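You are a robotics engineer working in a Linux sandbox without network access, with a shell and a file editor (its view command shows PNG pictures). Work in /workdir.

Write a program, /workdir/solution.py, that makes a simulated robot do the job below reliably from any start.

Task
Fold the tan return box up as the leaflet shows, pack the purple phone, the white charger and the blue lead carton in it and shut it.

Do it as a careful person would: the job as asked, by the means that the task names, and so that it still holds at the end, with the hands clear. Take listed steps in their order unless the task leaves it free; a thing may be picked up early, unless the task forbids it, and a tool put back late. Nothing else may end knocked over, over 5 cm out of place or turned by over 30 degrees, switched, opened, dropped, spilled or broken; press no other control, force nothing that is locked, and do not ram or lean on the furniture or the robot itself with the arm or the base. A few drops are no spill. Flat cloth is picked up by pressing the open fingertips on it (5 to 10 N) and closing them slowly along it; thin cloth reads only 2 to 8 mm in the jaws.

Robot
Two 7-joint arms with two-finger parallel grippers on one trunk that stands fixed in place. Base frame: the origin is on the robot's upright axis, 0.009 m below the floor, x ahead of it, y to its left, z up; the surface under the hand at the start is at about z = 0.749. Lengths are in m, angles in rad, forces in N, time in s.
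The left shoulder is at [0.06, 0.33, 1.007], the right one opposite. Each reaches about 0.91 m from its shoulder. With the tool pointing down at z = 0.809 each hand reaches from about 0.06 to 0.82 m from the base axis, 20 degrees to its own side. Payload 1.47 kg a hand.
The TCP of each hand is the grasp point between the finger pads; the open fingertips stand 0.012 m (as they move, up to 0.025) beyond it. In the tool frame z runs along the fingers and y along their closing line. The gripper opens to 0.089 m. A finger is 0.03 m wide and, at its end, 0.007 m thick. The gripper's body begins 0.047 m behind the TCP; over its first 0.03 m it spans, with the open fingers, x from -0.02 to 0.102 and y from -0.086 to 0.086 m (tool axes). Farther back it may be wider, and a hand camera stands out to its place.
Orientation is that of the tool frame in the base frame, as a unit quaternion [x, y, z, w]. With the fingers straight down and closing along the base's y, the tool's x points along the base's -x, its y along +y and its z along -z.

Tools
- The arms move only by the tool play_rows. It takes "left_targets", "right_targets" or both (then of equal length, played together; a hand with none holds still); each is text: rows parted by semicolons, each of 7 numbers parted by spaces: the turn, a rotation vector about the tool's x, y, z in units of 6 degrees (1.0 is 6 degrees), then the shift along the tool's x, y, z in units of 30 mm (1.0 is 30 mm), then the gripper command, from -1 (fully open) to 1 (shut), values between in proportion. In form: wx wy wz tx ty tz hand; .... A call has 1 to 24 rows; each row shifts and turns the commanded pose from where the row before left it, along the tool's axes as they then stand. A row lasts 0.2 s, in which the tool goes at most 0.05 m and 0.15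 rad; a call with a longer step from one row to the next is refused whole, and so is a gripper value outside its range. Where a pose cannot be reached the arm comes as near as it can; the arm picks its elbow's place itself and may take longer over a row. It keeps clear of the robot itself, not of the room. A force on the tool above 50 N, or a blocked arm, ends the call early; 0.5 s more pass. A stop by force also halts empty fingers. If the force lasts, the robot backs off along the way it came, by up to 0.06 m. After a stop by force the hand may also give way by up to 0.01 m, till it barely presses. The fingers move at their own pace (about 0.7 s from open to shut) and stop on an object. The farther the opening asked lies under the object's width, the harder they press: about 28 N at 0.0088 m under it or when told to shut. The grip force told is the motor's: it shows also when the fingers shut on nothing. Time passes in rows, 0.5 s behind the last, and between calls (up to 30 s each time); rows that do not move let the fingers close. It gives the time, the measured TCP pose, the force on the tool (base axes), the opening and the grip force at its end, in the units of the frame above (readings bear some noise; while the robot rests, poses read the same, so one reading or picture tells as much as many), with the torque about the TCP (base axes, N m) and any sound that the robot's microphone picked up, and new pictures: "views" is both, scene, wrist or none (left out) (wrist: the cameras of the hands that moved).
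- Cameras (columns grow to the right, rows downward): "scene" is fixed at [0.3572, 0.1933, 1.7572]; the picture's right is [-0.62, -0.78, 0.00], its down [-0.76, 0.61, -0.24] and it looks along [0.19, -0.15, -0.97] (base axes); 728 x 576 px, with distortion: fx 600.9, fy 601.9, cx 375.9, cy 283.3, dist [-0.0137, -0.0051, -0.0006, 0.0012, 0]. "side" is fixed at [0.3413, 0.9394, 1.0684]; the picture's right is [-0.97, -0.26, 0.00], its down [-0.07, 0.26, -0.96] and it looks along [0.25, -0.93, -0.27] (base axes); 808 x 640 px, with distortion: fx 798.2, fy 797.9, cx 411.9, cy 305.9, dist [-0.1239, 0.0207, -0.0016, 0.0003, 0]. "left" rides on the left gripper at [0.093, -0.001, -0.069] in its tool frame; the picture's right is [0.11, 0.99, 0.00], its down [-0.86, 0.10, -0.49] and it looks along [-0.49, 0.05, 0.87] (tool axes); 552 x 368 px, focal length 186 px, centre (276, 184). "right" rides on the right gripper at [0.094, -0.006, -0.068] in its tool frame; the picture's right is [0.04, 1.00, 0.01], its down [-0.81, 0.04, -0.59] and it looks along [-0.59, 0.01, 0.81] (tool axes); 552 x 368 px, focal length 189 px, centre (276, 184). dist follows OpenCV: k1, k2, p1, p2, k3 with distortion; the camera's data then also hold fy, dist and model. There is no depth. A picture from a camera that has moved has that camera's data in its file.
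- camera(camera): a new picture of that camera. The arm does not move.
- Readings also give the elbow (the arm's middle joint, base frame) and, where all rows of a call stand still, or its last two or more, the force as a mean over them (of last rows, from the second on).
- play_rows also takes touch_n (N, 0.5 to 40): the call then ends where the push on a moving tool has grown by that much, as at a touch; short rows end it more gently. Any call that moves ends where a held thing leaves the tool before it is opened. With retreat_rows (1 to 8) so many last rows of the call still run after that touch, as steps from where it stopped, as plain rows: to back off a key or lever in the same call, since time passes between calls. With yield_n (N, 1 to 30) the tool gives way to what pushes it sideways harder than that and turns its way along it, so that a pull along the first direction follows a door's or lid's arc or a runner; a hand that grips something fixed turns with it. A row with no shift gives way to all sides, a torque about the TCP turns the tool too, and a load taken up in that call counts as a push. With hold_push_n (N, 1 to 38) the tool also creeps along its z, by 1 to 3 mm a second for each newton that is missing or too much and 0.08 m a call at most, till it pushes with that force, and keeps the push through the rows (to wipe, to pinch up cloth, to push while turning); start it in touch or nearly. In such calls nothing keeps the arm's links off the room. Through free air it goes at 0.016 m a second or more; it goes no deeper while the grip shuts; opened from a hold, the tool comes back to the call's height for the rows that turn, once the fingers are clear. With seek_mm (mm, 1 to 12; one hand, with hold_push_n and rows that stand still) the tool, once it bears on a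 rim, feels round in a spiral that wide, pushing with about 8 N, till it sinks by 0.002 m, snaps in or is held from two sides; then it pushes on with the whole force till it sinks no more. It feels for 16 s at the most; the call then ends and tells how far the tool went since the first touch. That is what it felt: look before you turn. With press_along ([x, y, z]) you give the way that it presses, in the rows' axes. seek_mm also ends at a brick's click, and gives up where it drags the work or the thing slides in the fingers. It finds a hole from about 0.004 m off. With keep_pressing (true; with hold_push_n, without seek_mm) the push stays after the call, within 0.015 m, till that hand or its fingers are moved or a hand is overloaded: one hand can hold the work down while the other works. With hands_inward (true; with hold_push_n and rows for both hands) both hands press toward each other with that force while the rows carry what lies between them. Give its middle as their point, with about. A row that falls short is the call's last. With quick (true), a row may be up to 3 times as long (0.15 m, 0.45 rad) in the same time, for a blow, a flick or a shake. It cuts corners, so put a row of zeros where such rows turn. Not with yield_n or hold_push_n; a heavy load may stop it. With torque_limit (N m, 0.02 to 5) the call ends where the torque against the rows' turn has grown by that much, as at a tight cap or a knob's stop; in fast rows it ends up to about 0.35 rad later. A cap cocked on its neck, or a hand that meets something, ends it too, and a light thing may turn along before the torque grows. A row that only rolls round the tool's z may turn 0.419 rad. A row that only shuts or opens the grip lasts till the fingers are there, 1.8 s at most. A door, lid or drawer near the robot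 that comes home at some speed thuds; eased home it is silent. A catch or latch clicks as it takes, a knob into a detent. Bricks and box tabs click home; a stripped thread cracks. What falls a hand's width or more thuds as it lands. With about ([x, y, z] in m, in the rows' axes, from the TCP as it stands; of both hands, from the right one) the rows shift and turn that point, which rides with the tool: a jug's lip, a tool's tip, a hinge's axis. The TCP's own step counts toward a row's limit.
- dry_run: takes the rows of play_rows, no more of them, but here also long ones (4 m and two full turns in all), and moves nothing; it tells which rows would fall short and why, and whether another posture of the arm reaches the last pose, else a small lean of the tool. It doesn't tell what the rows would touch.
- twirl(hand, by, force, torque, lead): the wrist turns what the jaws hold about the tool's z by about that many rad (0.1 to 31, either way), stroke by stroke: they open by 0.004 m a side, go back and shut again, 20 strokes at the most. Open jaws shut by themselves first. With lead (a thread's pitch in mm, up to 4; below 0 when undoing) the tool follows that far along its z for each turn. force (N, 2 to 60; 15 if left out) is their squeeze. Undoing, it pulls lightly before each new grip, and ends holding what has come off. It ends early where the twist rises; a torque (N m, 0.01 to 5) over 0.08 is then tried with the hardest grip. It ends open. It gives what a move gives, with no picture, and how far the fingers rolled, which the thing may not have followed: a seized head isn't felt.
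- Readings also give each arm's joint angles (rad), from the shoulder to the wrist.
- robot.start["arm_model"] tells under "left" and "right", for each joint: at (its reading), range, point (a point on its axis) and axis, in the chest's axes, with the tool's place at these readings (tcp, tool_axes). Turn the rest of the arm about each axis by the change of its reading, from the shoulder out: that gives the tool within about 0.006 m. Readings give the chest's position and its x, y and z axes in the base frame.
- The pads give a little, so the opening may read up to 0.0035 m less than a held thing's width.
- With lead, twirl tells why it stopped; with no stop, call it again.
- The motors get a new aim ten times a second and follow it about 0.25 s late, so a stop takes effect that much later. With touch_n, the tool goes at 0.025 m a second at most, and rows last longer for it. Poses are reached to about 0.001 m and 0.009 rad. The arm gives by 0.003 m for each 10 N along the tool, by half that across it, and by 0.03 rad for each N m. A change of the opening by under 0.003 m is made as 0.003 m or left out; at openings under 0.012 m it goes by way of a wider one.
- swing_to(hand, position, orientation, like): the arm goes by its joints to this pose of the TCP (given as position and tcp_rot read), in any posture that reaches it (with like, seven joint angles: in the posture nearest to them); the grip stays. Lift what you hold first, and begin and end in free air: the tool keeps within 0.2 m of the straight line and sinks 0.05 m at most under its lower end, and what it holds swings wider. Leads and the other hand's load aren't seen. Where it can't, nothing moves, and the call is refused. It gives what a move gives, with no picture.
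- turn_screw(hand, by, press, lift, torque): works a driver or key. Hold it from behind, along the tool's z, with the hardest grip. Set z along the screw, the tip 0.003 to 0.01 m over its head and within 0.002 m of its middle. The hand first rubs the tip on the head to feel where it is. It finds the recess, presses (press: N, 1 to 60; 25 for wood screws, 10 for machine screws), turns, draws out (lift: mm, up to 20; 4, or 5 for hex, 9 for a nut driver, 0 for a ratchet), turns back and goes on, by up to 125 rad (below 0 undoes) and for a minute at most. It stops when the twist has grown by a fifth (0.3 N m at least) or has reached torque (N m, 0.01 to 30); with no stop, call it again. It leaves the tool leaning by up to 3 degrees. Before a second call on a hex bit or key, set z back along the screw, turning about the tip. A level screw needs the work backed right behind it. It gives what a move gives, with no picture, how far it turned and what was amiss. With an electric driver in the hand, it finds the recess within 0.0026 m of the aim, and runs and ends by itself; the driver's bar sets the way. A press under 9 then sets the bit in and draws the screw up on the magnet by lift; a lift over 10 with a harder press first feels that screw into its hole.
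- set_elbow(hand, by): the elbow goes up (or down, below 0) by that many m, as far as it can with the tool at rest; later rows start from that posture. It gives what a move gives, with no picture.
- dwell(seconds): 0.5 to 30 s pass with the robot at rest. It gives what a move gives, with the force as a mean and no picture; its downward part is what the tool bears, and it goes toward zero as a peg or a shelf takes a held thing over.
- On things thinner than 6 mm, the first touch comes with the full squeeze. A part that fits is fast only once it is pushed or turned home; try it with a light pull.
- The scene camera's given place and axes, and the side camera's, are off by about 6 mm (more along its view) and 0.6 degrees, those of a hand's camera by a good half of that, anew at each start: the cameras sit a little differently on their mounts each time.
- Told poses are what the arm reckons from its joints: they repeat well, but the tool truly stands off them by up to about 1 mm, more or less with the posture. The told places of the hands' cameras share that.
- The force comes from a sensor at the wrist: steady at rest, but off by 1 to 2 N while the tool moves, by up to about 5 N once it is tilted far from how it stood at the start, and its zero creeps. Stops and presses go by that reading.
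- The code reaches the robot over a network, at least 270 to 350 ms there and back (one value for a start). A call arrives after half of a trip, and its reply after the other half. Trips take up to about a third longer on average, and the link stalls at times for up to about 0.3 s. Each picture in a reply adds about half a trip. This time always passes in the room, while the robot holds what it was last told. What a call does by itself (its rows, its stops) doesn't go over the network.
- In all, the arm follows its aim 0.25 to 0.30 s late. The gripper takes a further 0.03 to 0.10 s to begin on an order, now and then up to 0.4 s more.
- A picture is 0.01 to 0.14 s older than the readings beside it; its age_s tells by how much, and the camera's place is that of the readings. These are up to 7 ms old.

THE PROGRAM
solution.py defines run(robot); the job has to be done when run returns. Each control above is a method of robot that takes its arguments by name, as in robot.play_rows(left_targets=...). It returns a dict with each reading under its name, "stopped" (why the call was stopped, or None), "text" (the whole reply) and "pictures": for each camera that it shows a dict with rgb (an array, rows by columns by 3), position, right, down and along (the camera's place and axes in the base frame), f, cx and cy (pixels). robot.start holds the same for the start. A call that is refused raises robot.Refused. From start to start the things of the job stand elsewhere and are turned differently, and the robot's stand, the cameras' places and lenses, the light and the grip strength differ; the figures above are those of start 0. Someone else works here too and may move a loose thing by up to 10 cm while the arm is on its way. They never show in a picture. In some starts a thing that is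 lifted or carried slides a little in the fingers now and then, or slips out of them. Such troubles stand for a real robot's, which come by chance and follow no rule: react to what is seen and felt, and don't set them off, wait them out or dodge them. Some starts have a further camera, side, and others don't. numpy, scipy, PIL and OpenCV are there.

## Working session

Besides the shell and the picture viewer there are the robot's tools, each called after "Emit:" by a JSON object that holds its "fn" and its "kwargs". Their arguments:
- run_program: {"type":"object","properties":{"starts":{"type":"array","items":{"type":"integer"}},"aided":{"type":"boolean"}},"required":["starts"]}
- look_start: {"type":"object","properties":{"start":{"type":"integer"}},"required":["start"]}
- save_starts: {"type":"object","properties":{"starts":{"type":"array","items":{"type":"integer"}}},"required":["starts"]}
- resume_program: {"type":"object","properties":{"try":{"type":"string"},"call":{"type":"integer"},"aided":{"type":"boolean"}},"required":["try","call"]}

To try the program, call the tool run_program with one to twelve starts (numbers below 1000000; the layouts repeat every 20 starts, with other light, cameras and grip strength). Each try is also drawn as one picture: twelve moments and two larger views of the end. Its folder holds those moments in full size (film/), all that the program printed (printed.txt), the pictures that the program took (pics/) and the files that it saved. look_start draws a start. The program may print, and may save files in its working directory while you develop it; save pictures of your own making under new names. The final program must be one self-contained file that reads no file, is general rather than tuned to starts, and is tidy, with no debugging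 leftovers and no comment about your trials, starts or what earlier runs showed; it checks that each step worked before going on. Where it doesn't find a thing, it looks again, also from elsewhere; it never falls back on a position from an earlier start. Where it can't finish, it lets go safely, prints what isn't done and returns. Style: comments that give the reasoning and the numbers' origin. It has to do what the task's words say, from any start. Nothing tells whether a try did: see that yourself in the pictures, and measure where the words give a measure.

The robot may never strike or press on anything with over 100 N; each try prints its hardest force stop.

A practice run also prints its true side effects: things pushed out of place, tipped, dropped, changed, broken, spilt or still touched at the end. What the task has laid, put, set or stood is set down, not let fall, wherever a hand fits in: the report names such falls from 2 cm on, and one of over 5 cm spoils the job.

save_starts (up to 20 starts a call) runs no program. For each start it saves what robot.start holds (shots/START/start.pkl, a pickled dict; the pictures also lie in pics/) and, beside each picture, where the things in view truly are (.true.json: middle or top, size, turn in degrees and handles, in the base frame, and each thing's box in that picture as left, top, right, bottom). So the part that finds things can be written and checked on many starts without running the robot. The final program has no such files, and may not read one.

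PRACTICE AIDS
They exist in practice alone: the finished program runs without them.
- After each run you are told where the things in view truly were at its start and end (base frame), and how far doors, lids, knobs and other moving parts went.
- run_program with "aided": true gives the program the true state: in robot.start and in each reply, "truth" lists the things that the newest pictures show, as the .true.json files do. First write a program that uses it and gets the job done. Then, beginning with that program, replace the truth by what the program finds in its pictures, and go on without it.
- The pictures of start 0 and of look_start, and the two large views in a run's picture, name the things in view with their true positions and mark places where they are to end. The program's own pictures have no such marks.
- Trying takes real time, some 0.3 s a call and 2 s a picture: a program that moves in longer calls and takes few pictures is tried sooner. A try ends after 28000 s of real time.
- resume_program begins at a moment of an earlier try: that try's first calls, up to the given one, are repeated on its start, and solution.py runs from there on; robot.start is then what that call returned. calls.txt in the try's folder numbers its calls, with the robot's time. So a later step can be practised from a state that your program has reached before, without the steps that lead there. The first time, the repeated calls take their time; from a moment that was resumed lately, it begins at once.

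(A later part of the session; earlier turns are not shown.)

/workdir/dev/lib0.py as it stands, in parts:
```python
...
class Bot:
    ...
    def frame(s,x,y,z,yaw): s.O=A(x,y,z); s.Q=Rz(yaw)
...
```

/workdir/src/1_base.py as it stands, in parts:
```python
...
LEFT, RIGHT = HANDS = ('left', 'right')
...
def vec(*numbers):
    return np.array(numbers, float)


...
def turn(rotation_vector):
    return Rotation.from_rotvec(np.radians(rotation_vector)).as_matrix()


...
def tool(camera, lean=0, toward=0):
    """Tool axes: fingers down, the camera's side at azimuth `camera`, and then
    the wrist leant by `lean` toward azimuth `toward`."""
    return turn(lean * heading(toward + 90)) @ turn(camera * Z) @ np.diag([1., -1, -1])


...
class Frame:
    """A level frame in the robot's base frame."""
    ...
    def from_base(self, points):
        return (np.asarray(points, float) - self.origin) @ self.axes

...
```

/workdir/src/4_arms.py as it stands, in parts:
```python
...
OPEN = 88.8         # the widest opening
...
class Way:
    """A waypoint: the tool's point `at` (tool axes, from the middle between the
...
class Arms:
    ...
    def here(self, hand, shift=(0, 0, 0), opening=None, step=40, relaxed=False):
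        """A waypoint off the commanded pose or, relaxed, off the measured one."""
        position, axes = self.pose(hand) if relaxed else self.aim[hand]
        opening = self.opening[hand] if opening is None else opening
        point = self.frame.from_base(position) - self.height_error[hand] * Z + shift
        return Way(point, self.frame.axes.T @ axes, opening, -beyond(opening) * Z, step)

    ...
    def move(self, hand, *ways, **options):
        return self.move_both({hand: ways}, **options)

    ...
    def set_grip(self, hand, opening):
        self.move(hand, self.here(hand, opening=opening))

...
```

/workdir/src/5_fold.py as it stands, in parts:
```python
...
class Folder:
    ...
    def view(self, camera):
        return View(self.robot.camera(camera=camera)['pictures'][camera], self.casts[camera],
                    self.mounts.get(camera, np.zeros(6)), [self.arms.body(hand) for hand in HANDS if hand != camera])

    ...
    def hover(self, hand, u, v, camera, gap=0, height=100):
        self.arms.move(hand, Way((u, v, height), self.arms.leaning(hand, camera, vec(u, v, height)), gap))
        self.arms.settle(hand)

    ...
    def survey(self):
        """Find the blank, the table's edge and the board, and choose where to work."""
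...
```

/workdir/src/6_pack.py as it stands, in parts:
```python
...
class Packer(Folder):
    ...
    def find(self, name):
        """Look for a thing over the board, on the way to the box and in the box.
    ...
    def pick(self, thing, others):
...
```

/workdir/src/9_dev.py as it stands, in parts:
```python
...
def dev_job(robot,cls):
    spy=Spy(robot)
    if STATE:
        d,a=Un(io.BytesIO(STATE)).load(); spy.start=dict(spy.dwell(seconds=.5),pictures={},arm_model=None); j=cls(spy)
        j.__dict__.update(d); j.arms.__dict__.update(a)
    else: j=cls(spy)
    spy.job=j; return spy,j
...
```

Emit:
{"fn": "resume_program", "kwargs": {"try": "064_start4", "call": 288, "aided": true}}

```text
start 4: the program ran to its end; ended at 735 s after 59 calls; force stops 0; side effects: none; picture: runs/065_start4/film.png
truly, at the start (base frame, m): tan return box middle [0.631, 0.17, 0.735], turned 11.0 degrees; purple phone middle [0.646, -0.148, 0.766], turned 151.0 degrees; tan return box inside top [0.631, 0.172, 0.736], turned 11.0 degrees; white charger middle [0.725, -0.114, 0.751], turned 61.0 degrees; blue lead carton middle [0.799, -0.127, 0.748], turned 89.0 degrees; red job board middle [0.719, -0.139, 0.745], turned 109.0 degrees; tan return box left side middle [0.52, 0.149, 0.735], turned to 0.0 degrees (shut 90.0, open 0.0); tan return box left back ear middle [0.503, 0.24, 0.735], turned to 0.0 degrees (shut 90.0, open 0.0); tan return box left front ear middle [0.537, 0.056, 0.735], turned to 0.0 degrees (shut 90.0, open 0.0); tan return box inner wall middle [0.656, 0.035, 0.735], turned to 0.0 degrees (shut 90.0, open 0.0); tan return box wall top middle [0.652, 0.056, 0.735], turned to 0.0 degrees (shut 90.0, open 0.0); tan return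 box left lid wing middle [0.495, 0.331, 0.735], turned to 0.0 degrees (shut 90.0, open 0.0); tan return box front wall middle [0.648, 0.078, 0.735], turned to -0.0 degrees (shut 90.0, open 0.0); tan return box back wall middle [0.614, 0.262, 0.735], turned to -0.0 degrees (shut 90.0, open 0.0)
truly, at the end (base frame, m): tan return box middle [0.601, 0.077, 0.735], turned 9.0 degrees; tan return box inside top [0.601, 0.079, 0.736], turned 9.0 degrees; white charger middle [0.641, 0.118, 0.748], turned 9.0 degrees; blue lead carton middle [0.799, -0.127, 0.748], turned 89.0 degrees; tan return box wall top middle [0.612, 0.007, 0.773], turned to 89.6 degrees (shut 90.0, open 0.0); tan return box front wall middle [0.613, 0.004, 0.754], turned to 89.2 degrees (shut 90.0, open 0.0); tan return box lid flap middle [0.611, 0.015, 0.759], turned to 84.9 degrees (shut 90.0, open 0.0); tan return box inner wall middle [0.612, 0.011, 0.754], turned to 90.6 degrees (shut 90.0, open 0.0); tan return box left front ear middle [0.542, -0.004, 0.754], turned to 89.5 degrees (shut 90.0, open 0.0); red job board middle [0.719, -0.139, 0.745], turned 109.0 degrees; tan return box lid middle [0.6, 0.084, 0.773], turned to 92.8 degrees (shut 90.0, open 0.0); tan return box back wall middle [0.59, 0.152, 0.754], turned to 86.6 degrees (shut 90.0, open 0.0); tan return box left lid wing middle [0.513, 0.068, 0.759], turned to 93.7 degrees (shut 90.0, open 0.0); tan return box left side middle [0.508, 0.063, 0.754], turned to 88.9 degrees (shut 90.0, open 0.0); tan return box left back ear middle [0.519, 0.136, 0.754], turned to 89.2 degrees (shut 90.0, open 0.0); tan return box right lid wing middle [0.687, 0.095, 0.759], turned to 97.4 degrees (shut 90.0, open 0.0)
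truly, parts that move: tan return box left side turns from 90 (shut) to 0 (open) degrees: 0 at the start, 0 to 88.9 on the way, 88.9 at the end; tan return box left back ear turns from 90 (shut) to 0 (open) degrees: 0 at the start, 0 to 90.1 on the way, 89.2 at the end; tan return box left front ear turns from 90 (shut) to 0 (open) degrees: 0 at the start, 0 to 89.5 on the way, 89.5 at the end; tan return box inner wall turns from 90 (shut) to 0 (open) degrees: 0 at the start, 0 to 90.6 on the way, 90.6 at the end; tan return box wall top turns from 90 (shut) to 0 (open) degrees: 0 at the start, 0 to 89.7 on the way, 89.6 at the end; tan return box left lid wing turns from 90 (shut) to 0 (open) degrees: 0 at the start, 0 to 94.2 on the way, 93.7 at the end; tan return box front wall turns from 90 (shut) to 0 (open) degrees: -0 at the start, -0 to 89.3 on the way, 89.2 at the end; tan return box back wall turns from 90 (shut) to 0 (open) degrees: -0 at the start, -0 to 90.7 on the way, 86.6 at the end
  at call 315
Trying to shut the box: the lid doesn't stay shut.
  at call 344
Trying to shut the box: the lid doesn't stay shut.
Not done: shut the box.
time 735.2 calls 347
```

```bash
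cd /workdir && ./t - 257 400 | cut -c1-150
```

```text
[290] hold L:-20.1,270.1,170.5 F-0.5,0.1,0.2 g29.7/0 R:0.7,-57.7,93.7 F0.9,0.4,0.0 g0.0/22 | F=51 FW=89 IW=91 LBE=88 LFE=90 LS=89 LW=94 RFE=90 RS=89 W
   look err [-1.   1.4] -0.08 BW=45(41.2) LID=0(0.2)
[293] hold R:0.5,-57.6,48.3 F0.1,0.5,18.3 g0.0/22 | BW=41 RBE=88 | box 1.2,-0.9 0
[294] shut L:-0.1,269.8,42.0 F0.2,-0.3,0.2 g80.5/0 | RW=98 | box 1.2,-0.9 0
[295] shut L:0.3,99.9,127.8 F-0.0,0.5,0.5 g80.5/0 | BW=89 LID=8 | box 1.2,-0.9 0
[296] shut L:0.5,55.1,75.1 F-0.2,0.5,1.9 g80.5/1 | BW=91 LBE=90 LID=48 RBE=90 | box 1.2,-0.9 0
[297] shut R:-0.0,-122.9,52.7 F0.9,-0.1,0.2 g0.0/23 |  | box 1.2,-0.9 0
[298] shut L:0.8,45.6,42.5 F0.6,0.1,2.0 g80.8/1 | LID=68 | box 2.0,-2.1 0
[299] shut R:0.2,-84.4,25.6 F0.9,-2.7,0.0 g0.0/22 | LID=70 | box 1.1,5.2 0
[300] shut R:-0.1,-88.5,51.2 F1.2,-2.9,-0.2 g0.0/22 | F=68 | box 1.1,2.2 0
[301] shut R:-0.2,-74.7,43.8 F-0.6,-4.0,0.0 g0.0/22 | BW=84 F=92 LID=76 | box 2.9,0.9 0
[302] shut L:0.7,42.6,38.9 F0.3,1.3,0.9 g80.1/1 R:-1.0,-77.5,41.5 F0.2,-2.9,0.0 g0.0/22 | F=90 LID=81 | box 2.1,2.0 0 stopped in row 6 (left hand): th
[303] shut L:0.3,41.8,35.8 F1.6,2.9,4.1 g80.8/3 R:-0.6,-75.5,41.2 F-0.1,-4.2,0.0 g0.0/22 | F=92 LID=84 | box 2.1,2.0 0
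[304] shut L:-0.1,40.4,33.4 F1.3,3.2,4.7 g81.2/3 R:-0.2,-75.9,42.5 F0.0,-2.6,-0.8 g0.0/23 | BW=86 F=89 LID=88 | box 2.1,2.0 0
[305] shut L:-0.5,39.4,30.8 F0.0,2.2,4.5 g80.8/3 R:-0.2,-75.9,42.7 F0.4,-1.4,-0.1 g0.0/22 | LID=90 | box 2.1,2.0 0
[306] shut R:0.3,-60.0,69.3 F0.4,-0.3,-0.2 g0.0/23 |  | box 0.9,1.2 0
[307] shut R:0.1,-60.9,42.6 F0.7,-0.6,0.9 g0.0/22 | F=86 LID=93 | box 0.8,0.2 0 stopped in row 9 (left hand): the held thing left the tool; the comman
[308] shut L:-2.5,39.0,27.6 F-0.4,-0.1,0.7 g80.1/0 R:1.1,-60.4,42.1 F-1.0,-2.0,5.6 g0.0/22 |  | box 0.8,0.2 0
[309] shut L:-0.4,42.1,37.5 F-0.1,-0.1,0.4 g87.8/0 |  | box 0.8,0.2 0
[310] shut L:-19.7,268.2,170.2 F-0.2,0.0,0.2 g29.7/0 |  | box 0.8,0.2 0
[311] wait l:-19.6,268.3,170.2 F-0.2,0.0,0.2 g29.7/0 r:1.2,-60.2,42.0 F-1.0,-2.2,5.6 g0.0/22 |  | box 0.8,0.2 0
[312] shut R:0.3,-143.9,118.9 F0.3,-0.6,0.0 g0.0/23 |  | box 0.8,0.2 0
[313] wait l:-19.5,268.4,170.1 F-0.2,0.0,0.3 g29.7/0 r:0.2,-144.0,118.9 F0.2,-0.5,-0.1 g0.0/23 |  | box 0.8,0.2 0
   look err [-0.2 -0.3] -0.04 BW=82(86.6) LID=94(92.8)
!!!!! TROUBLE the lid doesn't stay shut
[316] withdraw L:-20.0,267.4,170.9 F-0.0,-0.1,0.3 g39.5/0 R:-0.5,-143.2,118.7 F0.1,-0.5,0.2 g0.0/23 |  | box 0.1,0.0 0
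[317] withdraw L:-20.0,267.4,170.9 F-0.0,-0.2,0.2 g39.5/0 R:-2.1,-142.9,129.6 F0.2,-0.7,0.0 g0.0/23 |  | box 0.1,0.0 0
[318] withdraw L:-20.3,269.2,170.1 F-0.1,-0.1,0.5 g29.7/0 R:-19.9,-188.8,170.0 F0.4,-0.8,-0.2 g30.1/0 |  | box 0.1,0.0 0
   look err [-1.4 -0.3] -0.41 BW=87(86.6) LID=100(92.8)
[321] hold L:-20.4,269.2,170.1 F-0.2,-0.1,0.7 g29.7/0 R:1.0,-57.3,91.8 F0.9,-0.3,0.1 g0.0/23 |  | box 1.1,-0.0 1
   look err [-1.   0.2] 0.18 BW=84(86.6) LID=93(92.8)
[324] hold R:0.8,-56.9,48.3 F-0.9,-0.2,20.1 g0.0/22 |  | box 0.7,-0.6 -0
[325] shut L:-0.5,267.6,42.4 F-0.3,-0.2,-0.1 g80.5/0 |  | box 0.7,-0.6 -0
[326] shut L:-0.6,98.5,127.7 F-0.2,-0.4,0.2 g80.5/0 |  | box 0.7,-0.6 -0
[327] shut L:-0.5,53.3,74.4 F-0.3,-0.5,0.4 g80.5/0 |  | box 0.7,-0.6 -0
[328] shut R:0.4,-122.6,49.6 F0.8,0.1,0.1 g0.0/22 |  | box 0.7,-0.6 -0
[329] shut L:-0.3,43.5,41.5 F-0.1,-0.3,0.2 g80.5/0 |  | box 0.7,-0.6 -0
[330] shut R:0.6,-84.7,22.4 F1.1,-3.1,0.5 g0.0/22 |  | box 1.5,4.4 -0
[331] shut R:-0.0,-87.0,49.1 F0.6,-0.7,0.0 g0.0/23 |  | box 1.2,-0.6 -0
[332] shut R:-0.5,-73.6,42.7 F0.5,-0.9,0.0 g0.0/23 |  | box 1.2,-0.6 -0
[333] shut L:-2.2,39.9,32.8 F0.1,-0.2,0.2 g80.5/0 R:0.4,-74.7,41.8 F0.8,-0.5,1.5 g0.0/22 |  | box 1.0,-1.6 -0
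[334] shut L:-2.6,38.9,29.6 F0.2,-0.0,0.1 g80.5/0 R:0.3,-75.4,41.3 F-0.5,0.8,2.9 g0.0/22 |  | box 1.0,-1.6 -0
[335] shut L:-2.4,38.7,28.1 F0.2,-0.1,0.1 g80.5/0 R:-0.1,-77.7,41.2 F0.5,-0.6,0.0 g0.0/22 |  | box 1.0,-1.6 -0
[336] shut R:0.6,-60.4,67.8 F0.6,-0.6,0.1 g0.0/23 |  | box 1.0,-1.6 -0
[337] shut R:1.3,-60.2,42.2 F-3.0,-2.2,7.5 g0.0/22 |  | box 1.0,-1.6 -0
[338] shut L:0.7,41.7,37.3 F0.0,-0.4,0.3 g88.6/0 |  | box 1.0,-1.6 -0
[339] shut L:-20.5,268.8,170.5 F-0.1,-0.2,0.1 g30.4/0 |  | box 1.0,-1.6 -0
[340] wait l:-20.0,268.8,170.8 F-0.2,-0.2,0.3 g30.4/0 r:1.4,-60.2,42.2 F-0.5,-1.3,7.0 g0.0/22 |  | box 1.0,-1.6 -0
[341] shut R:0.1,-145.4,117.8 F0.4,-0.8,-0.1 g0.0/23 |  | box 1.0,-1.6 -0
[342] wait l:-19.9,269.0,170.5 F-0.0,-0.1,0.3 g30.4/0 r:0.4,-145.6,117.6 F0.4,-0.7,-0.1 g0.0/22 |  | box 1.0,-1.6 -0
   look err [-0.2  0. ] -0.13 BW=81(86.6) LID=94(92.8)
!!!!! TROUBLE the lid doesn't stay shut
[345] withdraw L:-21.6,268.6,171.5 F-0.1,0.4,0.4 g40.3/0 R:-0.4,-144.3,116.6 F0.5,-0.7,0.0 g0.0/22 |  | box -0.3,-0.3 0
[346] withdraw L:-21.7,268.7,171.5 F-0.1,0.2,0.3 g40.3/0 R:-1.9,-144.9,129.7 F0.6,-0.8,0.0 g0.0/23 |  | box -0.3,-0.3 0
[347] withdraw L:-19.8,269.1,170.6 F0.4,-0.3,0.2 g30.4/0 R:-19.7,-190.1,168.5 F0.3,-0.6,0.1 g30.1/0 |  | box -0.3,-0.3 0
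```

```bash
cd /workdir; cat src/2_vision.py; cat dev/vw.py
```

```text
# ---------------------------------------------------------------- seeing the box

def ramp(x, zero, one):
    return np.clip((x - zero) / (one - zero), 0, 1)


def colour_cast(rgb):
    """The camera's tint: table, walls and robot are grey and fill most of a picture."""
    pixels = cv2.blur(rgb, (5, 5))[::3, ::3].reshape(-1, 3).astype(float)
    pixels = pixels[(pixels.min(1) > 45) & (pixels.max(1) < 248)]
    tints = np.log(pixels[:, [0, 2]] / pixels[:, [1]])
    tints = tints[tints[:, 0] - tints[:, 1] < np.percentile(tints[:, 0] - tints[:, 1], 20) + .2]
    mode = tints[np.argmin(norm(tints - np.median(tints, 0)))]
    for radius in (.15, .1, .06, .06):
        mode = tints[norm(tints - mode) < radius].mean(0)
    return np.exp([mode[0], 0, mode[1]]).astype(np.float32)


class View:
    """A picture with its camera's geometry and the tint taken out."""

    def __init__(self, picture, cast, mount=np.zeros(6), blockers=()):
        self.rgb, self.blockers = picture['rgb'].astype(np.float32) / cast, list(blockers)
        self.focus = vec(picture['f'], picture.get('fy', picture['f']))
        self.centre = vec(picture['cx'], picture['cy'])
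        self.dist = vec(*picture.get('dist', np.zeros(5)))
        self.told_eye = 1000 * vec(*picture['position'])
        self.told_axes = np.array([picture[k] for k in ('right', 'down', 'along')], float).T
        self.remount(mount)
        red, green, blue = cv2.split(cv2.GaussianBlur(self.rgb, (0, 0), .7) + 4)
        self.grey = (red + green + blue) / 3
        self.warm, self.yellow = np.log(red / green), np.log(green / blue)
        # Against grey, the card's (warm, yellow) is about (0.15, 0.24), the board's
        # (0.7, 0.08); the floor is brown too, but far darker.
        along, across = .53 * self.warm + .85 * self.yellow, .85 * self.warm - .53 * self.yellow
        self.white = np.percentile(self.grey, 80)
        self.lit = ramp(self.grey / self.white, .22, .32)
        self.tan = ramp(along, .06, .24) * ramp(abs(across) - .15 * along, .14, .06) * self.lit
        self.red = ramp(self.warm, .3, .5) * ramp(abs(self.yellow - .08), .4, .25) * ramp(across, .15, .3)

    def remount(self, mount):
        """Correct the told camera by a shift and a turn in its own axes."""
        self.eye = self.told_eye + self.told_axes @ mount[:3]
        self.axes = self.told_axes @ turn(mount[3:])

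    def distort(self, x, y):
        k1, k2, p1, p2, k3 = self.dist
        r = np.minimum(x * x + y * y, 2)
        gain = 1 + r * (k1 + r * (k2 + r * k3))
        return np.stack([x * gain + 2 * p1 * x * y + p2 * (r + 2 * x * x),
                         y * gain + 2 * p2 * x * y + p1 * (r + 2 * y * y)], -1)

    def project(self, points):
        local = (points - self.eye) @ self.axes
        depth = np.maximum(local[..., 2], 1)
        return self.centre + self.focus * self.distort(local[..., 0] / depth, local[..., 1] / depth)

    def rays(self, pixels):
        wanted = (pixels - self.centre) / self.focus
        flat = wanted.copy()
        for _ in range(4):
            flat += wanted - self.distort(flat[..., 0], flat[..., 1])
        rays = np.concatenate([flat, np.ones_like(flat[..., :1])], -1) @ self.axes.T
        return rays / norm(rays)[..., None]

    def shows(self, pixels, margin=0):
        return ((pixels >= margin) & (pixels <= vec(*self.grey.shape[::-1]) - 1 - margin)).all(-1)

    def rim(self, contour):
        """A contour's pixels and its outward normals in the picture."""
        pixels = self.project(contour[:, 0])
        normals = (self.project(contour[:, 0] + contour[:, 1]) - pixels)[:, ::-1] * (1, -1)
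        side = np.sign(((self.project(contour[:, 0] + contour[:, 2]) - pixels) * normals).sum(1))
        return pixels, normals * (side / np.maximum(norm(normals), 1e-9))[:, None]


def sample(image, pixels):
    """The image at a 2-D array of pixel places; 0 outside."""
    pixels = np.clip(pixels, -9, 9999).astype(np.float32)
    return cv2.remap(image.astype(np.float32), pixels[..., 0], pixels[..., 1], cv2.INTER_LINEAR)


def across(image, pixels, normals, steps):
    """Profiles of the image along the normals."""
    return sample(image, pixels[:, None] + steps[..., None] * normals[:, None])


def plane(us, vs, z=0.):
    return np.stack(np.broadcast_arrays(us[:, None], vs[None, :], z), -1).astype(float)


def sharpen(view, pixels, normals):
    """Move edge points to the middle of the colour step that lies within 2 pixels."""
    steps = np.arange(-2.25, 2.3, .5)
    for _ in range(2):
        weight = (np.diff(across(view.rgb, pixels, normals, steps), axis=1) ** 2).sum(2) + 1e-6
        pixels = pixels + normals * (weight @ (steps[1:] - .25) / weight.sum(1))[:, None]
    return pixels


def covered(view, prisms, rays):
    return np.any([np.isfinite(prism.depth(view.eye, rays)) for prism in prisms], 0)


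class Match:
    """Points of the box's outline, paired with the card's edge as sought `reach` mm round them."""

    def __init__(self, view, frame, angles, reach):
        prisms = box_prisms(frame, angles)
        contours = [prism.contour(view.eye, 4) for prism in prisms.values()]
        contour, panel = np.concatenate(contours), np.repeat(range(len(PANELS)), [len(c) for c in contours])
        pixels, normals = view.rim(contour)
        probes = view.rays(pixels[:, None] + vec(1, 4)[:, None] * normals[:, None])
        # Where the black fingers or the other hand cover the card, no edge is expected.
        expected = (view.shows(pixels, 6) & ~covered(view, [*prisms.values(), *view.blockers], probes).any(1)
                    & (across(view.lit, pixels, normals, vec(-3)[None])[:, 0] > .5))
        span = np.clip(reach * view.focus[0] / abs((contour[:, :1] - view.eye) @ view.axes[:, 2]), 2.5, 30)
        steps = np.arange(-33., 34)
        drop = cv2.filter2D(across(view.tan, pixels, normals, steps), -1, vec(1, 1, 1, 0, -1, -1, -1)[None] / 3)
        drop *= (abs(steps) <= span) * (1 - .25 * abs(steps) / span)
        edge = sharpen(view, pixels + steps[drop.argmax(1), None] * normals, normals)
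        found = expected & (drop.max(1) > .4) & view.shows(edge, 5)
        self.view, self.expected, self.panel = view, expected.sum(), panel[found]
        self.edge, self.normals = edge[found], normals[found]
        axes, shifts = self.placings(place_panels(frame, angles))
        self.flat = np.einsum('nij,ni->nj', axes, contour[found, 0] - shifts)

    def placings(self, placed):
        return [np.array(part)[self.panel] for part in zip(*placed.values())]

    def misfit(self, placed):
        """In pixels, with the panels placed so."""
        axes, shifts = self.placings(placed)
        points = np.einsum('nij,nj->ni', axes, self.flat) + shifts
        return ((self.view.project(points) - self.edge) * self.normals).sum(1)


def fit_box(views, frame, angles, loose=(), reach=12, free_z=False):
    """Fit the box's place and its bent creases to its outline; None where the outline
    doesn't bear them out.  Creases not in `loose` are known to about a degree."""
    stiffness = np.r_[[.02] * 4, [.12 if name in loose else .7 for name in angles]]
    state = np.zeros(len(stiffness))

    def box(state):
        return frame.moved(*state[:4] * (1, 1, free_z, 1)), dict(zip(angles, state[4:] + list(angles.values())))

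    def errors(state, matches):
        placed = place_panels(*box(state))
        return np.concatenate([match.misfit(placed) for match in matches] + [stiffness * state])

    for span in (reach, reach / 2, 3, 3):
        matches = [Match(view, *box(state), span) for view in views]
        state = least_squares(errors, state, loss='cauchy', f_scale=max(.7, span / 4), max_nfev=12, args=(matches,)).x
    rest = errors(state, matches)
    good = abs(rest) < (3 if free_z else 1.5)
    # Edges that all run one way would agree with a box that has slid along them.
    slopes = np.array([errors(state + step, matches) - rest for step in np.eye(len(state))[[0, 1, 3]]])[:, good]
    doubt = np.sqrt(np.diag(np.linalg.inv(slopes @ slopes.T + 1e-6 * np.eye(3))))
    if good.sum() < max(30, .45 * sum(match.expected for match in matches)) or doubt.max() > .8:
        return None
    return box(state)


def likeliest(views, frame, choices):
    """Of several sets of angles, the one whose shape covers most card and least else.
    Where the views can't tell them apart, the first wins."""
    scores = 6 * np.eye(len(choices))[0]
    for view in views:
        pixels = plane(*[np.arange(0, count, 3) for count in view.grey.shape[::-1]])[..., :2]
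        rays, covers = view.rays(pixels), {}
        evidence = sample(view.tan - view.lit / 2, pixels) * ~covered(view, view.blockers, rays)
        for k, angles in enumerate(choices):
            prisms = {prism.low.tobytes(): prism for prism in box_prisms(frame, angles).values()}
            covers.update({key: covered(view, [prisms[key]], rays) for key in prisms.keys() - covers.keys()})
            scores[k] += evidence[np.any([covers[key] for key in prisms], 0)].sum()
    return choices[scores.argmax()]


def search_box(views, frame, angles, reach):
    """Seek the box within `reach` of the frame, turned any way, by its tan shape."""
    cell, half = 5, 340
    steps = np.arange(-half, half + 1, cell)
    wide = np.arange(-half - reach, half + reach + 1, cell)
    prisms, pairs = box_prisms(frame, angles).values(), []
    for view in views:
        shape = covered(view, prisms, frame.to_base(plane(steps, steps)) - view.eye).astype(np.float32)
        pixels = view.project(frame.to_base(plane(wide, wide)))
        pairs.append((sample(view.tan - .3 * view.lit, pixels), 2 * shape - cv2.dilate(shape, np.ones((13, 13)))))
    best = -np.inf, frame
    for yaw in range(-180, 180, 3):
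        spin = cv2.getRotationMatrix2D((half / cell, half / cell), yaw, 1)
        score = sum(cv2.matchTemplate(seen, cv2.warpAffine(shape, spin, shape.shape), cv2.TM_CCORR)
                    for seen, shape in pairs)
        if score.max() > best[0]:
            u, v = cell * vec(*np.unravel_index(score.argmax(), score.shape)) - reach
            best = score.max(), frame.moved(u, v, 0, yaw)
    return best[1]


def calibrate(views, frame):
    """Find how both hand cameras truly sit, from views of the flat blank.

    The told mounts are off by about 3 mm and 0.35 degrees, more than the folds
    allow.  The blank's size and the table's felt height fix a camera's height
    and tilt, and views with the hand turned round fix the rest.
    """
    spread = np.tile(vec(3, 3, 3, .35, .35, .35), 2)
    state = np.zeros(15)

    def apply(state):
        for hand, mount in zip(HANDS, state[3:].reshape(2, 6)):
            for view in views[hand]:
                view.remount(mount)
        return frame.moved(*state[:2], 0, state[2])

    def errors(state, matches):
        placed = place_panels(apply(state), {})
        return np.concatenate([match.misfit(placed) for match in matches] + [state[3:] / spread])

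    for span in (14, 7, 3, 3):
        matches = [Match(view, apply(state), {}, span) for view in views[LEFT] + views[RIGHT]]
        state = least_squares(errors, state, loss='soft_l1', f_scale=span / 8, args=(matches,)).x
    if (abs(errors(state, matches)) < 1.2).sum() < .5 * sum(match.expected for match in matches):
        raise Trouble("the hand cameras' views of the blank don't agree")
    return dict(zip(HANDS, state[3:].reshape(2, 6))), apply(state)


def find_table_edge(views, box):
    """A frame on the table's near edge, x into the table: the line before the
    box along which the dark floor meets the light top."""
    xs, ys = np.arange(-400., 0, 3), np.arange(-250., 300, 10)
    best = 0, None
    for yaw in np.arange(-30, 30.1, .5):
        frame = Frame(*box.origin, yaw)
        rises = []
        for view in views:
            pixels = view.project(frame.to_base(plane(xs, ys)))
            light, shown = np.log(sample(view.grey, pixels) + 1), view.shows(pixels, 1)
            rises.append(np.clip(light[4:] - light[:-4], 0, 1) * (shown[4:] & shown[:-4]))
        score = (np.max(rises, 0) + .2 * np.mean(rises, 0)).mean(1)
        if score.max() > best[0]:
            best = score.max(), frame.moved(xs[score.argmax() + 2])
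    return best[1] if best[0] > .35 else None


def find_board(views, box):
    """The corners of the red board: the largest red patch near the box's front."""
    steps = np.arange(-500., 500, 4)
    points = box.to_base((0, -250, 0)) + plane(steps, steps, BOARD_HEIGHT)
    red = np.max([sample(view.red, view.project(points)) for view in views], 0) > .5
    red = cv2.morphologyEx(red.astype(np.uint8), cv2.MORPH_OPEN, np.ones((3, 3)))
    count, labels, stats, _ = cv2.connectedComponentsWithStats(cv2.dilate(red, np.ones((7, 7))))
    if count < 2 or stats[1:, 4].max() < 900:
        return None
    patch = points[(labels == 1 + stats[1:, 4].argmax()) & (red > 0)]
    corners = cv2.boxPoints(cv2.minAreaRect(patch[:, :2].astype(np.float32)))
    return np.c_[corners, np.full(4, patch[0, 2])]


import pickle,glob,cv2,numpy as np
def views(run):
    d=sorted(glob.glob('/workdir/runs/*/'))[-1] if run=='-' else glob.glob(f'/workdir/runs/{int(run):03d}_*/')[0]
    f=open(d+'views.pkl','rb'); out=[]
    while True:
        try: r=pickle.load(f)
        except EOFError: return out
        r['pic']['rgb']=cv2.imdecode(r['pic']['rgb'],1); out.append(r)
def sheet(ims,cols=3,name='/workdir/dev/a.png',sc=1):
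    ims=[cv2.resize(np.ascontiguousarray(i),None,fx=sc,fy=sc,interpolation=cv2.INTER_CUBIC if sc>1 else cv2.INTER_AREA) for i in ims]
    h=max(i.shape[0] for i in ims); w=max(i.shape[1] for i in ims); cols=min(cols,len(ims))
    o=np.zeros((h*-(-len(ims)//cols),w*cols,3),np.uint8)
    for k,i in enumerate(ims): o[k//cols*h:k//cols*h+i.shape[0],k%cols*w:k%cols*w+i.shape[1]]=i if i.ndim==3 else i[...,None]
    cv2.imwrite(name,o[...,::-1])
def lib():
    g={}; exec(''.join(open(f).read() for f in sorted(glob.glob('/workdir/src/[1-8]_*.py'))),g); return g
```

```bash
cd /workdir && cat > src/e3.py <<'E'
def run(robot):
    spy,j=dev_job(robot,Watched); a=j.arms; j.survey(); rng=np.random.default_rng(int(abs(a.frame.origin[0])*1000))
    a.frame=Frame(*a.frame.origin[:2],spy.T['box']['centre'][2]*1000-1.4,a.frame.yaw)
    a.move(LEFT, Way((0, 330, 200), tool(0), OPEN)); j.spot_for=lambda t:vec(-50,-150,0)
    b=a.frame.from_base(j.board); c=b.mean(0)
    for name,spot,lean in (('charger',vec(b[:,0].max()*.5+c[0]*.5,b[:,1].min()-35,0),0),('phone',c+(-20,0,0),rng.choice([-25,25])),('carton',c+(-40,20,0),0)):
        for k in range(2):
            try:
                t,o=j.find(name); j.pick(t,o); _,ax,gap,rise=j.carried
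                a.move(RIGHT,Way(spot+(30+rise)*Z,tool(rng.uniform(-60,60),12,180)@turn(lean*X),gap,squeeze=gap-a.opening[RIGHT],step=25))
                a.set_grip(RIGHT,OPEN); a.move(RIGHT,a.here(RIGHT,50*Z)); break
            except Trouble as e: print(name,e); a.move(RIGHT,a.here(RIGHT,50*Z,opening=OPEN))
        for cam in (80,-20,-100):
            j.hover(RIGHT,*spot[:2],cam,OPEN,120); j.view(RIGHT)
E
./mk e3
```

```text
(no output)
```

Emit:
{"fn": "run_program", "kwargs": {"starts": [21,22,23,26,28], "aided": true}}

```text
start 21: the program ran to its end; ended at 130 s after 68 calls; force stops 0; side effects: white charger was let fall 2 cm into its place; picture: runs/066_start21/film.png
truly, at the start (base frame, m): tan return box middle [0.641, 0.061, 0.735], turned -9.0 degrees; purple phone middle [0.543, -0.257, 0.77], turned 43.0 degrees; tan return box inside top [0.641, 0.063, 0.737], turned -9.0 degrees; white charger middle [0.62, -0.275, 0.75], turned 24.0 degrees; blue lead carton middle [0.672, -0.358, 0.749], turned 3.0 degrees; tan return box left side middle [0.529, 0.08, 0.735], turned to 0.0 degrees (shut 90.0, open 0.0); tan return box left back ear middle [0.544, 0.171, 0.735], turned to 0.0 degrees (shut 90.0, open 0.0); tan return box left front ear middle [0.514, -0.013, 0.735], turned to 0.0 degrees (shut 90.0, open 0.0); red job board middle [0.61, -0.296, 0.747], turned 62.0 degrees; tan return box left lid wing middle [0.568, 0.26, 0.735], turned to 0.0 degrees (shut 90.0, open 0.0); tan return box back wall middle [0.656, 0.154, 0.735], turned to -0.0 degrees (shut 90.0, open 0.0); tan return box front wall middle [0.625, -0.031, 0.735], turned to -0.0 degrees (shut 90.0, open 0.0); tan return box lid middle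 [0.67, 0.24, 0.735], turned to 0.0 degrees (shut 90.0, open 0.0); tan return box wall top middle [0.622, -0.053, 0.735], turned to -0.0 degrees (shut 90.0, open 0.0); tan return box inner wall middle [0.618, -0.074, 0.735], turned to 0.0 degrees (shut 90.0, open 0.0); tan return box lid flap middle [0.684, 0.323, 0.735], turned to 0.0 degrees (shut 90.0, open 0.0)
truly, at the end (base frame, m): tan return box middle [0.641, 0.061, 0.735], turned -9.0 degrees; purple phone middle [0.518, -0.271, 0.757], turned -149.0 degrees; tan return box inside top [0.641, 0.063, 0.737], turned -9.0 degrees; white charger middle [0.661, -0.465, 0.744], turned 27.0 degrees; blue lead carton middle [0.577, -0.265, 0.758], turned 13.0 degrees; red job board middle [0.61, -0.296, 0.747], turned 62.0 degrees; tan return box lid flap middle [0.684, 0.323, 0.735], turned to 0.0 degrees (shut 90.0, open 0.0); tan return box inner wall middle [0.618, -0.074, 0.735], turned to 0.0 degrees (shut 90.0, open 0.0); tan return box wall top middle [0.622, -0.053, 0.735], turned to -0.0 degrees (shut 90.0, open 0.0); tan return box lid middle [0.67, 0.24, 0.735], turned to 0.0 degrees (shut 90.0, open 0.0); tan return box front wall middle [0.625, -0.031, 0.735], turned to -0.0 degrees (shut 90.0, open 0.0); tan return box left lid wing middle [0.568, 0.26, 0.735], turned to 0.0 degrees (shut 90.0, open 0.0); tan return box right lid wing middle [0.773, 0.226, 0.735], turned to 0.0 degrees (shut 90.0, open 0.0); tan return box left front ear middle [0.514, -0.013, 0.735], turned to 0.0 degrees (shut 90.0, open 0.0); tan return box right front ear middle [0.737, -0.05, 0.735], turned to 0.0 degrees (shut 90.0, open 0.0); tan return box back wall middle [0.656, 0.154, 0.735], turned to -0.0 degrees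 (shut 90.0, open 0.0)
truly, parts that move: tan return box left side turns from 90 (shut) to 0 (open) degrees: 0 at the start, 0 to 0 on the way, 0 at the end; tan return box left back ear turns from 90 (shut) to 0 (open) degrees: 0 at the start, 0 to 0 on the way, 0 at the end; tan return box left front ear turns from 90 (shut) to 0 (open) degrees: 0 at the start, 0 to 0 on the way, 0 at the end; tan return box left lid wing turns from 90 (shut) to 0 (open) degrees: 0 at the start, 0 to 0 on the way, 0 at the end; tan return box back wall turns from 90 (shut) to 0 (open) degrees: -0 at the start, -0 to -0 on the way, -0 at the end; tan return box front wall turns from 90 (shut) to 0 (open) degrees: -0 at the start, -0 to -0 on the way, -0 at the end; tan return box lid turns from 90 (shut) to 0 (open) degrees: 0 at the start, 0 to 0 on the way, 0 at the end; tan return box wall top turns from 90 (shut) to 0 (open) degrees: -0 at the start, -0 to -0 on the way, -0 at the end
phone the phone isn't where it was
phone the phone isn't where it was

start 22: the program ran to its end; ended at 151 s after 82 calls; force stops 0; side effects: white charger was let fall 2 cm into its place; picture: runs/066_start22/film.png
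truly, at the start (base frame, m): tan return box middle [0.55, -0.043, 0.736], turned -33.0 degrees; purple phone middle [0.373, -0.238, 0.772], turned -38.0 degrees; tan return box inside top [0.551, -0.042, 0.737], turned -33.0 degrees; white charger middle [0.419, -0.286, 0.752], turned -161.0 degrees; blue lead carton middle [0.504, -0.332, 0.75], turned -46.0 degrees; tan return box left side middle [0.455, 0.018, 0.736], turned to 0.0 degrees (shut 90.0, open 0.0); tan return box front wall middle [0.499, -0.122, 0.736], turned to -0.0 degrees (shut 90.0, open 0.0); tan return box left front ear middle [0.404, -0.061, 0.736], turned to 0.0 degrees (shut 90.0, open 0.0); tan return box back wall middle [0.601, 0.035, 0.736], turned to -0.0 degrees (shut 90.0, open 0.0); tan return box wall top middle [0.487, -0.14, 0.736], turned to 0.0 degrees (shut 90.0, open 0.0); tan return box left back ear middle [0.506, 0.096, 0.736], turned to 0.0 degrees (shut 90.0, open 0.0); tan return box inner wall middle [0.475, -0.159, 0.736], turned to 0.0 degrees (shut 90.0, open 0.0); tan return box right side middle [0.645, -0.105, 0.736], turned to 0.0 degrees (shut 90.0, open 0.0); tan return box right front ear middle [0.593, -0.184, 0.736], turned to 0.0 degrees (shut 90.0, open 0.0); tan return box right back ear middle [0.695, -0.027, 0.736], turned to 0.0 degrees (shut 90.0, open 0.0); tan return box lid middle [0.649, 0.109, 0.736], turned to 0.0 degrees (shut 90.0, open 0.0)
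truly, at the end (base frame, m): tan return box middle [0.55, -0.043, 0.736], turned -33.0 degrees; purple phone middle [0.373, -0.238, 0.772], turned -37.0 degrees; tan return box inside top [0.551, -0.042, 0.737], turned -33.0 degrees; white charger middle [0.43, -0.461, 0.745], turned 96.0 degrees; blue lead carton middle [0.504, -0.332, 0.75], turned -46.0 degrees; red job board middle [0.446, -0.293, 0.749], turned 53.0 degrees; tan return box inner wall middle [0.475, -0.159, 0.736], turned to 0.0 degrees (shut 90.0, open 0.0); tan return box wall top middle [0.487, -0.14, 0.736], turned to 0.0 degrees (shut 90.0, open 0.0); tan return box front wall middle [0.499, -0.122, 0.736], turned to -0.0 degrees (shut 90.0, open 0.0); tan return box lid flap middle [0.695, 0.179, 0.736], turned to 0.0 degrees (shut 90.0, open 0.0); tan return box right front ear middle [0.593, -0.184, 0.736], turned to 0.0 degrees (shut 90.0, open 0.0); tan return box left front ear middle [0.404, -0.061, 0.736], turned to 0.0 degrees (shut 90.0, open 0.0); tan return box lid middle [0.649, 0.109, 0.736], turned to 0.0 degrees (shut 90.0, open 0.0); tan return box right lid wing middle [0.737, 0.054, 0.736], turned to 0.0 degrees (shut 90.0, open 0.0); tan return box left lid wing middle [0.564, 0.167, 0.736], turned to 0.0 degrees (shut 90.0, open 0.0); tan return box right side middle [0.645, -0.105, 0.736], turned to 0.0 degrees (shut 90.0, open 0.0)
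truly, parts that move: tan return box left side turns from 90 (shut) to 0 (open) degrees: 0 at the start, 0 to 0 on the way, 0 at the end; tan return box front wall turns from 90 (shut) to 0 (open) degrees: -0 at the start, -0 to -0 on the way, -0 at the end; tan return box left front ear turns from 90 (shut) to 0 (open) degrees: 0 at the start, 0 to 0 on the way, 0 at the end; tan return box back wall turns from 90 (shut) to 0 (open) degrees: -0 at the start, -0 to -0 on the way, -0 at the end; tan return box wall top turns from 90 (shut) to 0 (open) degrees: 0 at the start, 0 to 0 on the way, 0 at the end; tan return box left back ear turns from 90 (shut) to 0 (open) degrees: 0 at the start, 0 to 0 on the way, 0 at the end; tan return box inner wall turns from 90 (shut) to 0 (open) degrees: 0 at the start, 0 to 0 on the way, 0 at the end; tan return box right side turns from 90 (shut) to 0 (open) degrees: 0 at the start, 0 to 0 on the way, 0 at the end
charger the charger isn't where it was
phone the phone isn't where it was
phone the phone isn't where it was
carton the carton isn't where it was
carton the carton isn't where it was

start 23: the program ran to its end; ended at 130 s after 67 calls; force stops 0; side effects: pc phone was dropped, not set down; purple phone was let fall 5 cm into its place; white charger was let fall 3 cm into its place; picture: runs/066_start23/film.png
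truly, at the start (base frame, m): tan return box middle [0.493, 0.035, 0.751], turned -25.0 degrees; purple phone middle [0.482, -0.269, 0.786], turned 141.0 degrees; tan return box inside top [0.494, 0.037, 0.753], turned -25.0 degrees; white charger middle [0.553, -0.271, 0.766], turned 93.0 degrees; blue lead carton middle [0.657, -0.281, 0.764], turned 80.0 degrees; tan return box left side middle [0.39, 0.082, 0.751], turned to 0.0 degrees (shut 90.0, open 0.0); tan return box back wall middle [0.532, 0.12, 0.751], turned to -0.0 degrees (shut 90.0, open 0.0); tan return box front wall middle [0.454, -0.05, 0.751], turned to -0.0 degrees (shut 90.0, open 0.0); tan return box left back ear middle [0.43, 0.166, 0.751], turned to 0.0 degrees (shut 90.0, open 0.0); tan return box left front ear middle [0.351, -0.003, 0.751], turned to 0.0 degrees (shut 90.0, open 0.0); tan return box wall top middle [0.445, -0.07, 0.751], turned to 0.0 degrees (shut 90.0, open 0.0); tan return box inner wall middle [0.436, -0.09, 0.751], turned to 0.0 degrees (shut 90.0, open 0.0); tan return box right side middle [0.596, -0.012, 0.751], turned to 0.0 degrees (shut 90.0, open 0.0); tan return box right back ear middle [0.634, 0.072, 0.751], turned to 0.0 degrees (shut 90.0, open 0.0); tan return box right front ear middle [0.556, -0.098, 0.751], turned to 0.0 degrees (shut 90.0, open 0.0); tan return box lid middle [0.569, 0.2, 0.751], turned to 0.0 degrees (shut 90.0, open 0.0)
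truly, at the end (base frame, m): tan return box middle [0.493, 0.035, 0.751], turned -25.0 degrees; purple phone middle [0.567, -0.261, 0.76], turned 18.0 degrees; tan return box inside top [0.494, 0.037, 0.753], turned -25.0 degrees; white charger middle [0.553, -0.441, 0.76], turned 116.0 degrees; blue lead carton middle [0.541, -0.248, 0.779], turned 107.0 degrees; red job board middle [0.579, -0.287, 0.763], turned 75.0 degrees; tan return box right front ear middle [0.556, -0.098, 0.751], turned to 0.0 degrees (shut 90.0, open 0.0); tan return box lid flap middle [0.604, 0.276, 0.751], turned to 0.0 degrees (shut 90.0, open 0.0); tan return box inner wall middle [0.436, -0.09, 0.751], turned to 0.0 degrees (shut 90.0, open 0.0); tan return box wall top middle [0.445, -0.07, 0.751], turned to 0.0 degrees (shut 90.0, open 0.0); tan return box front wall middle [0.454, -0.05, 0.751], turned to -0.0 degrees (shut 90.0, open 0.0); tan return box lid middle [0.569, 0.2, 0.751], turned to 0.0 degrees (shut 90.0, open 0.0); tan return box right side middle [0.596, -0.012, 0.751], turned to 0.0 degrees (shut 90.0, open 0.0); tan return box left lid wing middle [0.476, 0.245, 0.751], turned to 0.0 degrees (shut 90.0, open 0.0); tan return box right lid wing middle [0.664, 0.158, 0.751], turned to 0.0 degrees (shut 90.0, open 0.0); tan return box back wall middle [0.532, 0.12, 0.751], turned to -0.0 degrees (shut 90.0, open 0.0)
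truly, parts that move: tan return box left side turns from 90 (shut) to 0 (open) degrees: 0 at the start, 0 to 0 on the way, 0 at the end; tan return box back wall turns from 90 (shut) to 0 (open) degrees: -0 at the start, -0 to -0 on the way, -0 at the end; tan return box front wall turns from 90 (shut) to 0 (open) degrees: -0 at the start, -0 to -0 on the way, -0 at the end; tan return box left back ear turns from 90 (shut) to 0 (open) degrees: 0 at the start, 0 to 0 on the way, 0 at the end; tan return box left front ear turns from 90 (shut) to 0 (open) degrees: 0 at the start, 0 to 0 on the way, 0 at the end; tan return box wall top turns from 90 (shut) to 0 (open) degrees: 0 at the start, 0 to 0 on the way, 0 at the end; tan return box inner wall turns from 90 (shut) to 0 (open) degrees: 0 at the start, 0 to 0 on the way, 0 at the end; tan return box right side turns from 90 (shut) to 0 (open) degrees: 0 at the start, 0 to 0 on the way, 0 at the end

start 26: the program ran to its end; ended at 183 s after 92 calls; force stops 0; side effects: purple phone was let fall 4 cm into its place; white charger was let fall 3 cm into its place; picture: runs/066_start26/film.png
truly, at the start (base frame, m): tan return box middle [0.503, 0.136, 0.735], turned 34.0 degrees; purple phone middle [0.696, -0.185, 0.77], turned -165.0 degrees; tan return box inside top [0.502, 0.137, 0.736], turned 34.0 degrees; white charger middle [0.616, -0.252, 0.751], turned -63.0 degrees; blue lead carton middle [0.548, -0.313, 0.748], turned 2.0 degrees; tan return box left side middle [0.409, 0.072, 0.735], turned to 0.0 degrees (shut 90.0, open 0.0); tan return box back wall middle [0.45, 0.213, 0.735], turned to -0.0 degrees (shut 90.0, open 0.0); tan return box left back ear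 middle [0.357, 0.149, 0.735], turned to 0.0 degrees (shut 90.0, open 0.0); tan return box front wall middle [0.555, 0.059, 0.735], turned to -0.0 degrees (shut 90.0, open 0.0); tan return box left front ear middle [0.463, -0.005, 0.735], turned to 0.0 degrees (shut 90.0, open 0.0); tan return box wall top middle [0.568, 0.041, 0.735], turned to -0.0 degrees (shut 90.0, open 0.0); tan return box lid middle [0.401, 0.286, 0.735], turned to -0.0 degrees (shut 90.0, open 0.0); tan return box left lid wing middle [0.314, 0.229, 0.735], turned to 0.0 degrees (shut 90.0, open 0.0); tan return box right side middle [0.596, 0.2, 0.735], turned to 0.0 degrees (shut 90.0, open 0.0); tan return box inner wall middle [0.58, 0.022, 0.735], turned to 0.0 degrees (shut 90.0, open 0.0); tan return box right back ear middle [0.544, 0.276, 0.735], turned to 0.0 degrees (shut 90.0, open 0.0)
truly, at the end (base frame, m): tan return box middle [0.503, 0.136, 0.735], turned 34.0 degrees; purple phone middle [0.598, -0.274, 0.758], turned -45.0 degrees; tan return box inside top [0.502, 0.137, 0.736], turned 34.0 degrees; white charger middle [0.737, -0.343, 0.745], turned -109.0 degrees; blue lead carton middle [0.548, -0.313, 0.748], turned 2.0 degrees; red job board middle [0.622, -0.263, 0.747], turned -52.0 degrees; tan return box lid flap middle [0.353, 0.355, 0.735], turned to 0.0 degrees (shut 90.0, open 0.0); tan return box lid middle [0.401, 0.286, 0.735], turned to -0.0 degrees (shut 90.0, open 0.0); tan return box right lid wing middle [0.485, 0.346, 0.735], turned to 0.0 degrees (shut 90.0, open 0.0); tan return box left lid wing middle [0.314, 0.229, 0.735], turned to 0.0 degrees (shut 90.0, open 0.0); tan return box left front ear middle [0.463, -0.005, 0.735], turned to 0.0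 degrees (shut 90.0, open 0.0); tan return box back wall middle [0.45, 0.213, 0.735], turned to -0.0 degrees (shut 90.0, open 0.0); tan return box inner wall middle [0.58, 0.022, 0.735], turned to 0.0 degrees (shut 90.0, open 0.0); tan return box right back ear middle [0.544, 0.276, 0.735], turned to 0.0 degrees (shut 90.0, open 0.0); tan return box wall top middle [0.568, 0.041, 0.735], turned to -0.0 degrees (shut 90.0, open 0.0); tan return box left back ear middle [0.357, 0.149, 0.735], turned to 0.0 degrees (shut 90.0, open 0.0)
truly, parts that move: tan return box left side turns from 90 (shut) to 0 (open) degrees: 0 at the start, 0 to 0 on the way, 0 at the end; tan return box back wall turns from 90 (shut) to 0 (open) degrees: -0 at the start, -0 to -0 on the way, -0 at the end; tan return box left back ear turns from 90 (shut) to 0 (open) degrees: 0 at the start, 0 to 0 on the way, 0 at the end; tan return box front wall turns from 90 (shut) to 0 (open) degrees: -0 at the start, -0 to -0 on the way, -0 at the end; tan return box left front ear turns from 90 (shut) to 0 (open) degrees: 0 at the start, 0 to 0 on the way, 0 at the end; tan return box wall top turns from 90 (shut) to 0 (open) degrees: -0 at the start, -0 to -0 on the way, -0 at the end; tan return box lid turns from 90 (shut) to 0 (open) degrees: -0 at the start, -0 to -0 on the way, -0 at the end; tan return box left lid wing turns from 90 (shut) to 0 (open) degrees: 0 at the start, 0 to 0 on the way, 0 at the end
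carton the carton wasn't found
carton the carton wasn't found

start 28: the program ran to its end; ended at 131 s after 67 calls; force stops 0; side effects: purple phone was let fall 4 cm into its place; white charger was let fall 3 cm into its place; picture: runs/066_start28/film.png
truly, at the start (base frame, m): tan return box middle [0.51, 0.053, 0.732], turned 29.0 degrees; purple phone middle [0.328, -0.187, 0.764], turned 171.0 degrees; tan return box inside top [0.509, 0.055, 0.734], turned 29.0 degrees; white charger middle [0.385, -0.241, 0.747], turned 22.0 degrees; blue lead carton middle [0.451, -0.296, 0.746], turned 113.0 degrees; tan return box back wall middle [0.466, 0.135, 0.732], turned to -0.0 degrees (shut 90.0, open 0.0); tan return box right side middle [0.61, 0.107, 0.732], turned to 0.0 degrees (shut 90.0, open 0.0); tan return box left side middle [0.411, -0.001, 0.732], turned to 0.0 degrees (shut 90.0, open 0.0); tan return box right back ear middle [0.565, 0.188, 0.732], turned to 0.0 degrees (shut 90.0, open 0.0); tan return box left back ear middle [0.367, 0.08, 0.732], turned to 0.0 degrees (shut 90.0, open 0.0); tan return box front wall middle [0.555, -0.029, 0.732], turned to -0.0 degrees (shut 90.0, open 0.0); tan return box lid middle [0.423, 0.212, 0.732], turned to 0.0 degrees (shut 90.0, open 0.0); tan return box wall top middle [0.566, -0.049, 0.732], turned to 0.0 degrees (shut 90.0, open 0.0); tan return box right front ear middle [0.655, 0.024, 0.732], turned to 0.0 degrees (shut 90.0, open 0.0); tan return box inner wall middle [0.576, -0.068, 0.732], turned to 0.0 degrees (shut 90.0, open 0.0); tan return box left front ear middle [0.456, -0.084, 0.732], turned to 0.0 degrees (shut 90.0, open 0.0)
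truly, at the end (base frame, m): tan return box middle [0.51, 0.053, 0.732], turned 29.0 degrees; purple phone middle [0.394, -0.228, 0.741], turned 118.0 degrees; tan return box inside top [0.509, 0.055, 0.734], turned 29.0 degrees; white charger middle [0.558, -0.369, 0.741], turned 85.0 degrees; blue lead carton middle [0.371, -0.242, 0.754], turned 62.0 degrees; red job board middle [0.41, -0.241, 0.743], turned 44.0 degrees; tan return box lid flap middle [0.383, 0.286, 0.732], turned to 0.0 degrees (shut 90.0, open 0.0); tan return box left front ear middle [0.456, -0.084, 0.732], turned to 0.0 degrees (shut 90.0, open 0.0); tan return box lid middle [0.423, 0.212, 0.732], turned to 0.0 degrees (shut 90.0, open 0.0); tan return box left lid wing middle [0.331, 0.165, 0.732], turned to 0.0 degrees (shut 90.0, open 0.0); tan return box right lid wing middle [0.513, 0.264, 0.732], turned to 0.0 degrees (shut 90.0, open 0.0); tan return box left side middle [0.411, -0.001, 0.732], turned to 0.0 degrees (shut 90.0, open 0.0); tan return box inner wall middle [0.576, -0.068, 0.732], turned to 0.0 degrees (shut 90.0, open 0.0); tan return box wall top middle [0.566, -0.049, 0.732], turned to 0.0 degrees (shut 90.0, open 0.0); tan return box front wall middle [0.555, -0.029, 0.732], turned to -0.0 degrees (shut 90.0, open 0.0); tan return box back wall middle [0.466, 0.135, 0.732], turned to -0.0 degrees (shut 90.0, open 0.0)
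truly, parts that move: tan return box back wall turns from 90 (shut) to 0 (open) degrees: -0 at the start, -0 to -0 on the way, -0 at the end; tan return box right side turns from 90 (shut) to 0 (open) degrees: 0 at the start, 0 to 0 on the way, 0 at the end; tan return box left side turns from 90 (shut) to 0 (open) degrees: 0 at the start, 0 to 0 on the way, 0 at the end; tan return box right back ear turns from 90 (shut) to 0 (open) degrees: 0 at the start, 0 to 0 on the way, 0 at the end; tan return box left back ear turns from 90 (shut) to 0 (open) degrees: 0 at the start, 0 to 0 on the way, 0 at the end; tan return box front wall turns from 90 (shut) to 0 (open) degrees: -0 at the start, -0 to -0 on the way, -0 at the end; tan return box lid turns from 90 (shut) to 0 (open) degrees: 0 at the start, 0 to 0 on the way, 0 at the end; tan return box wall top turns from 90 (shut) to 0 (open) degrees: 0 at the start, 0 to 0 on the way, 0 at the end
```

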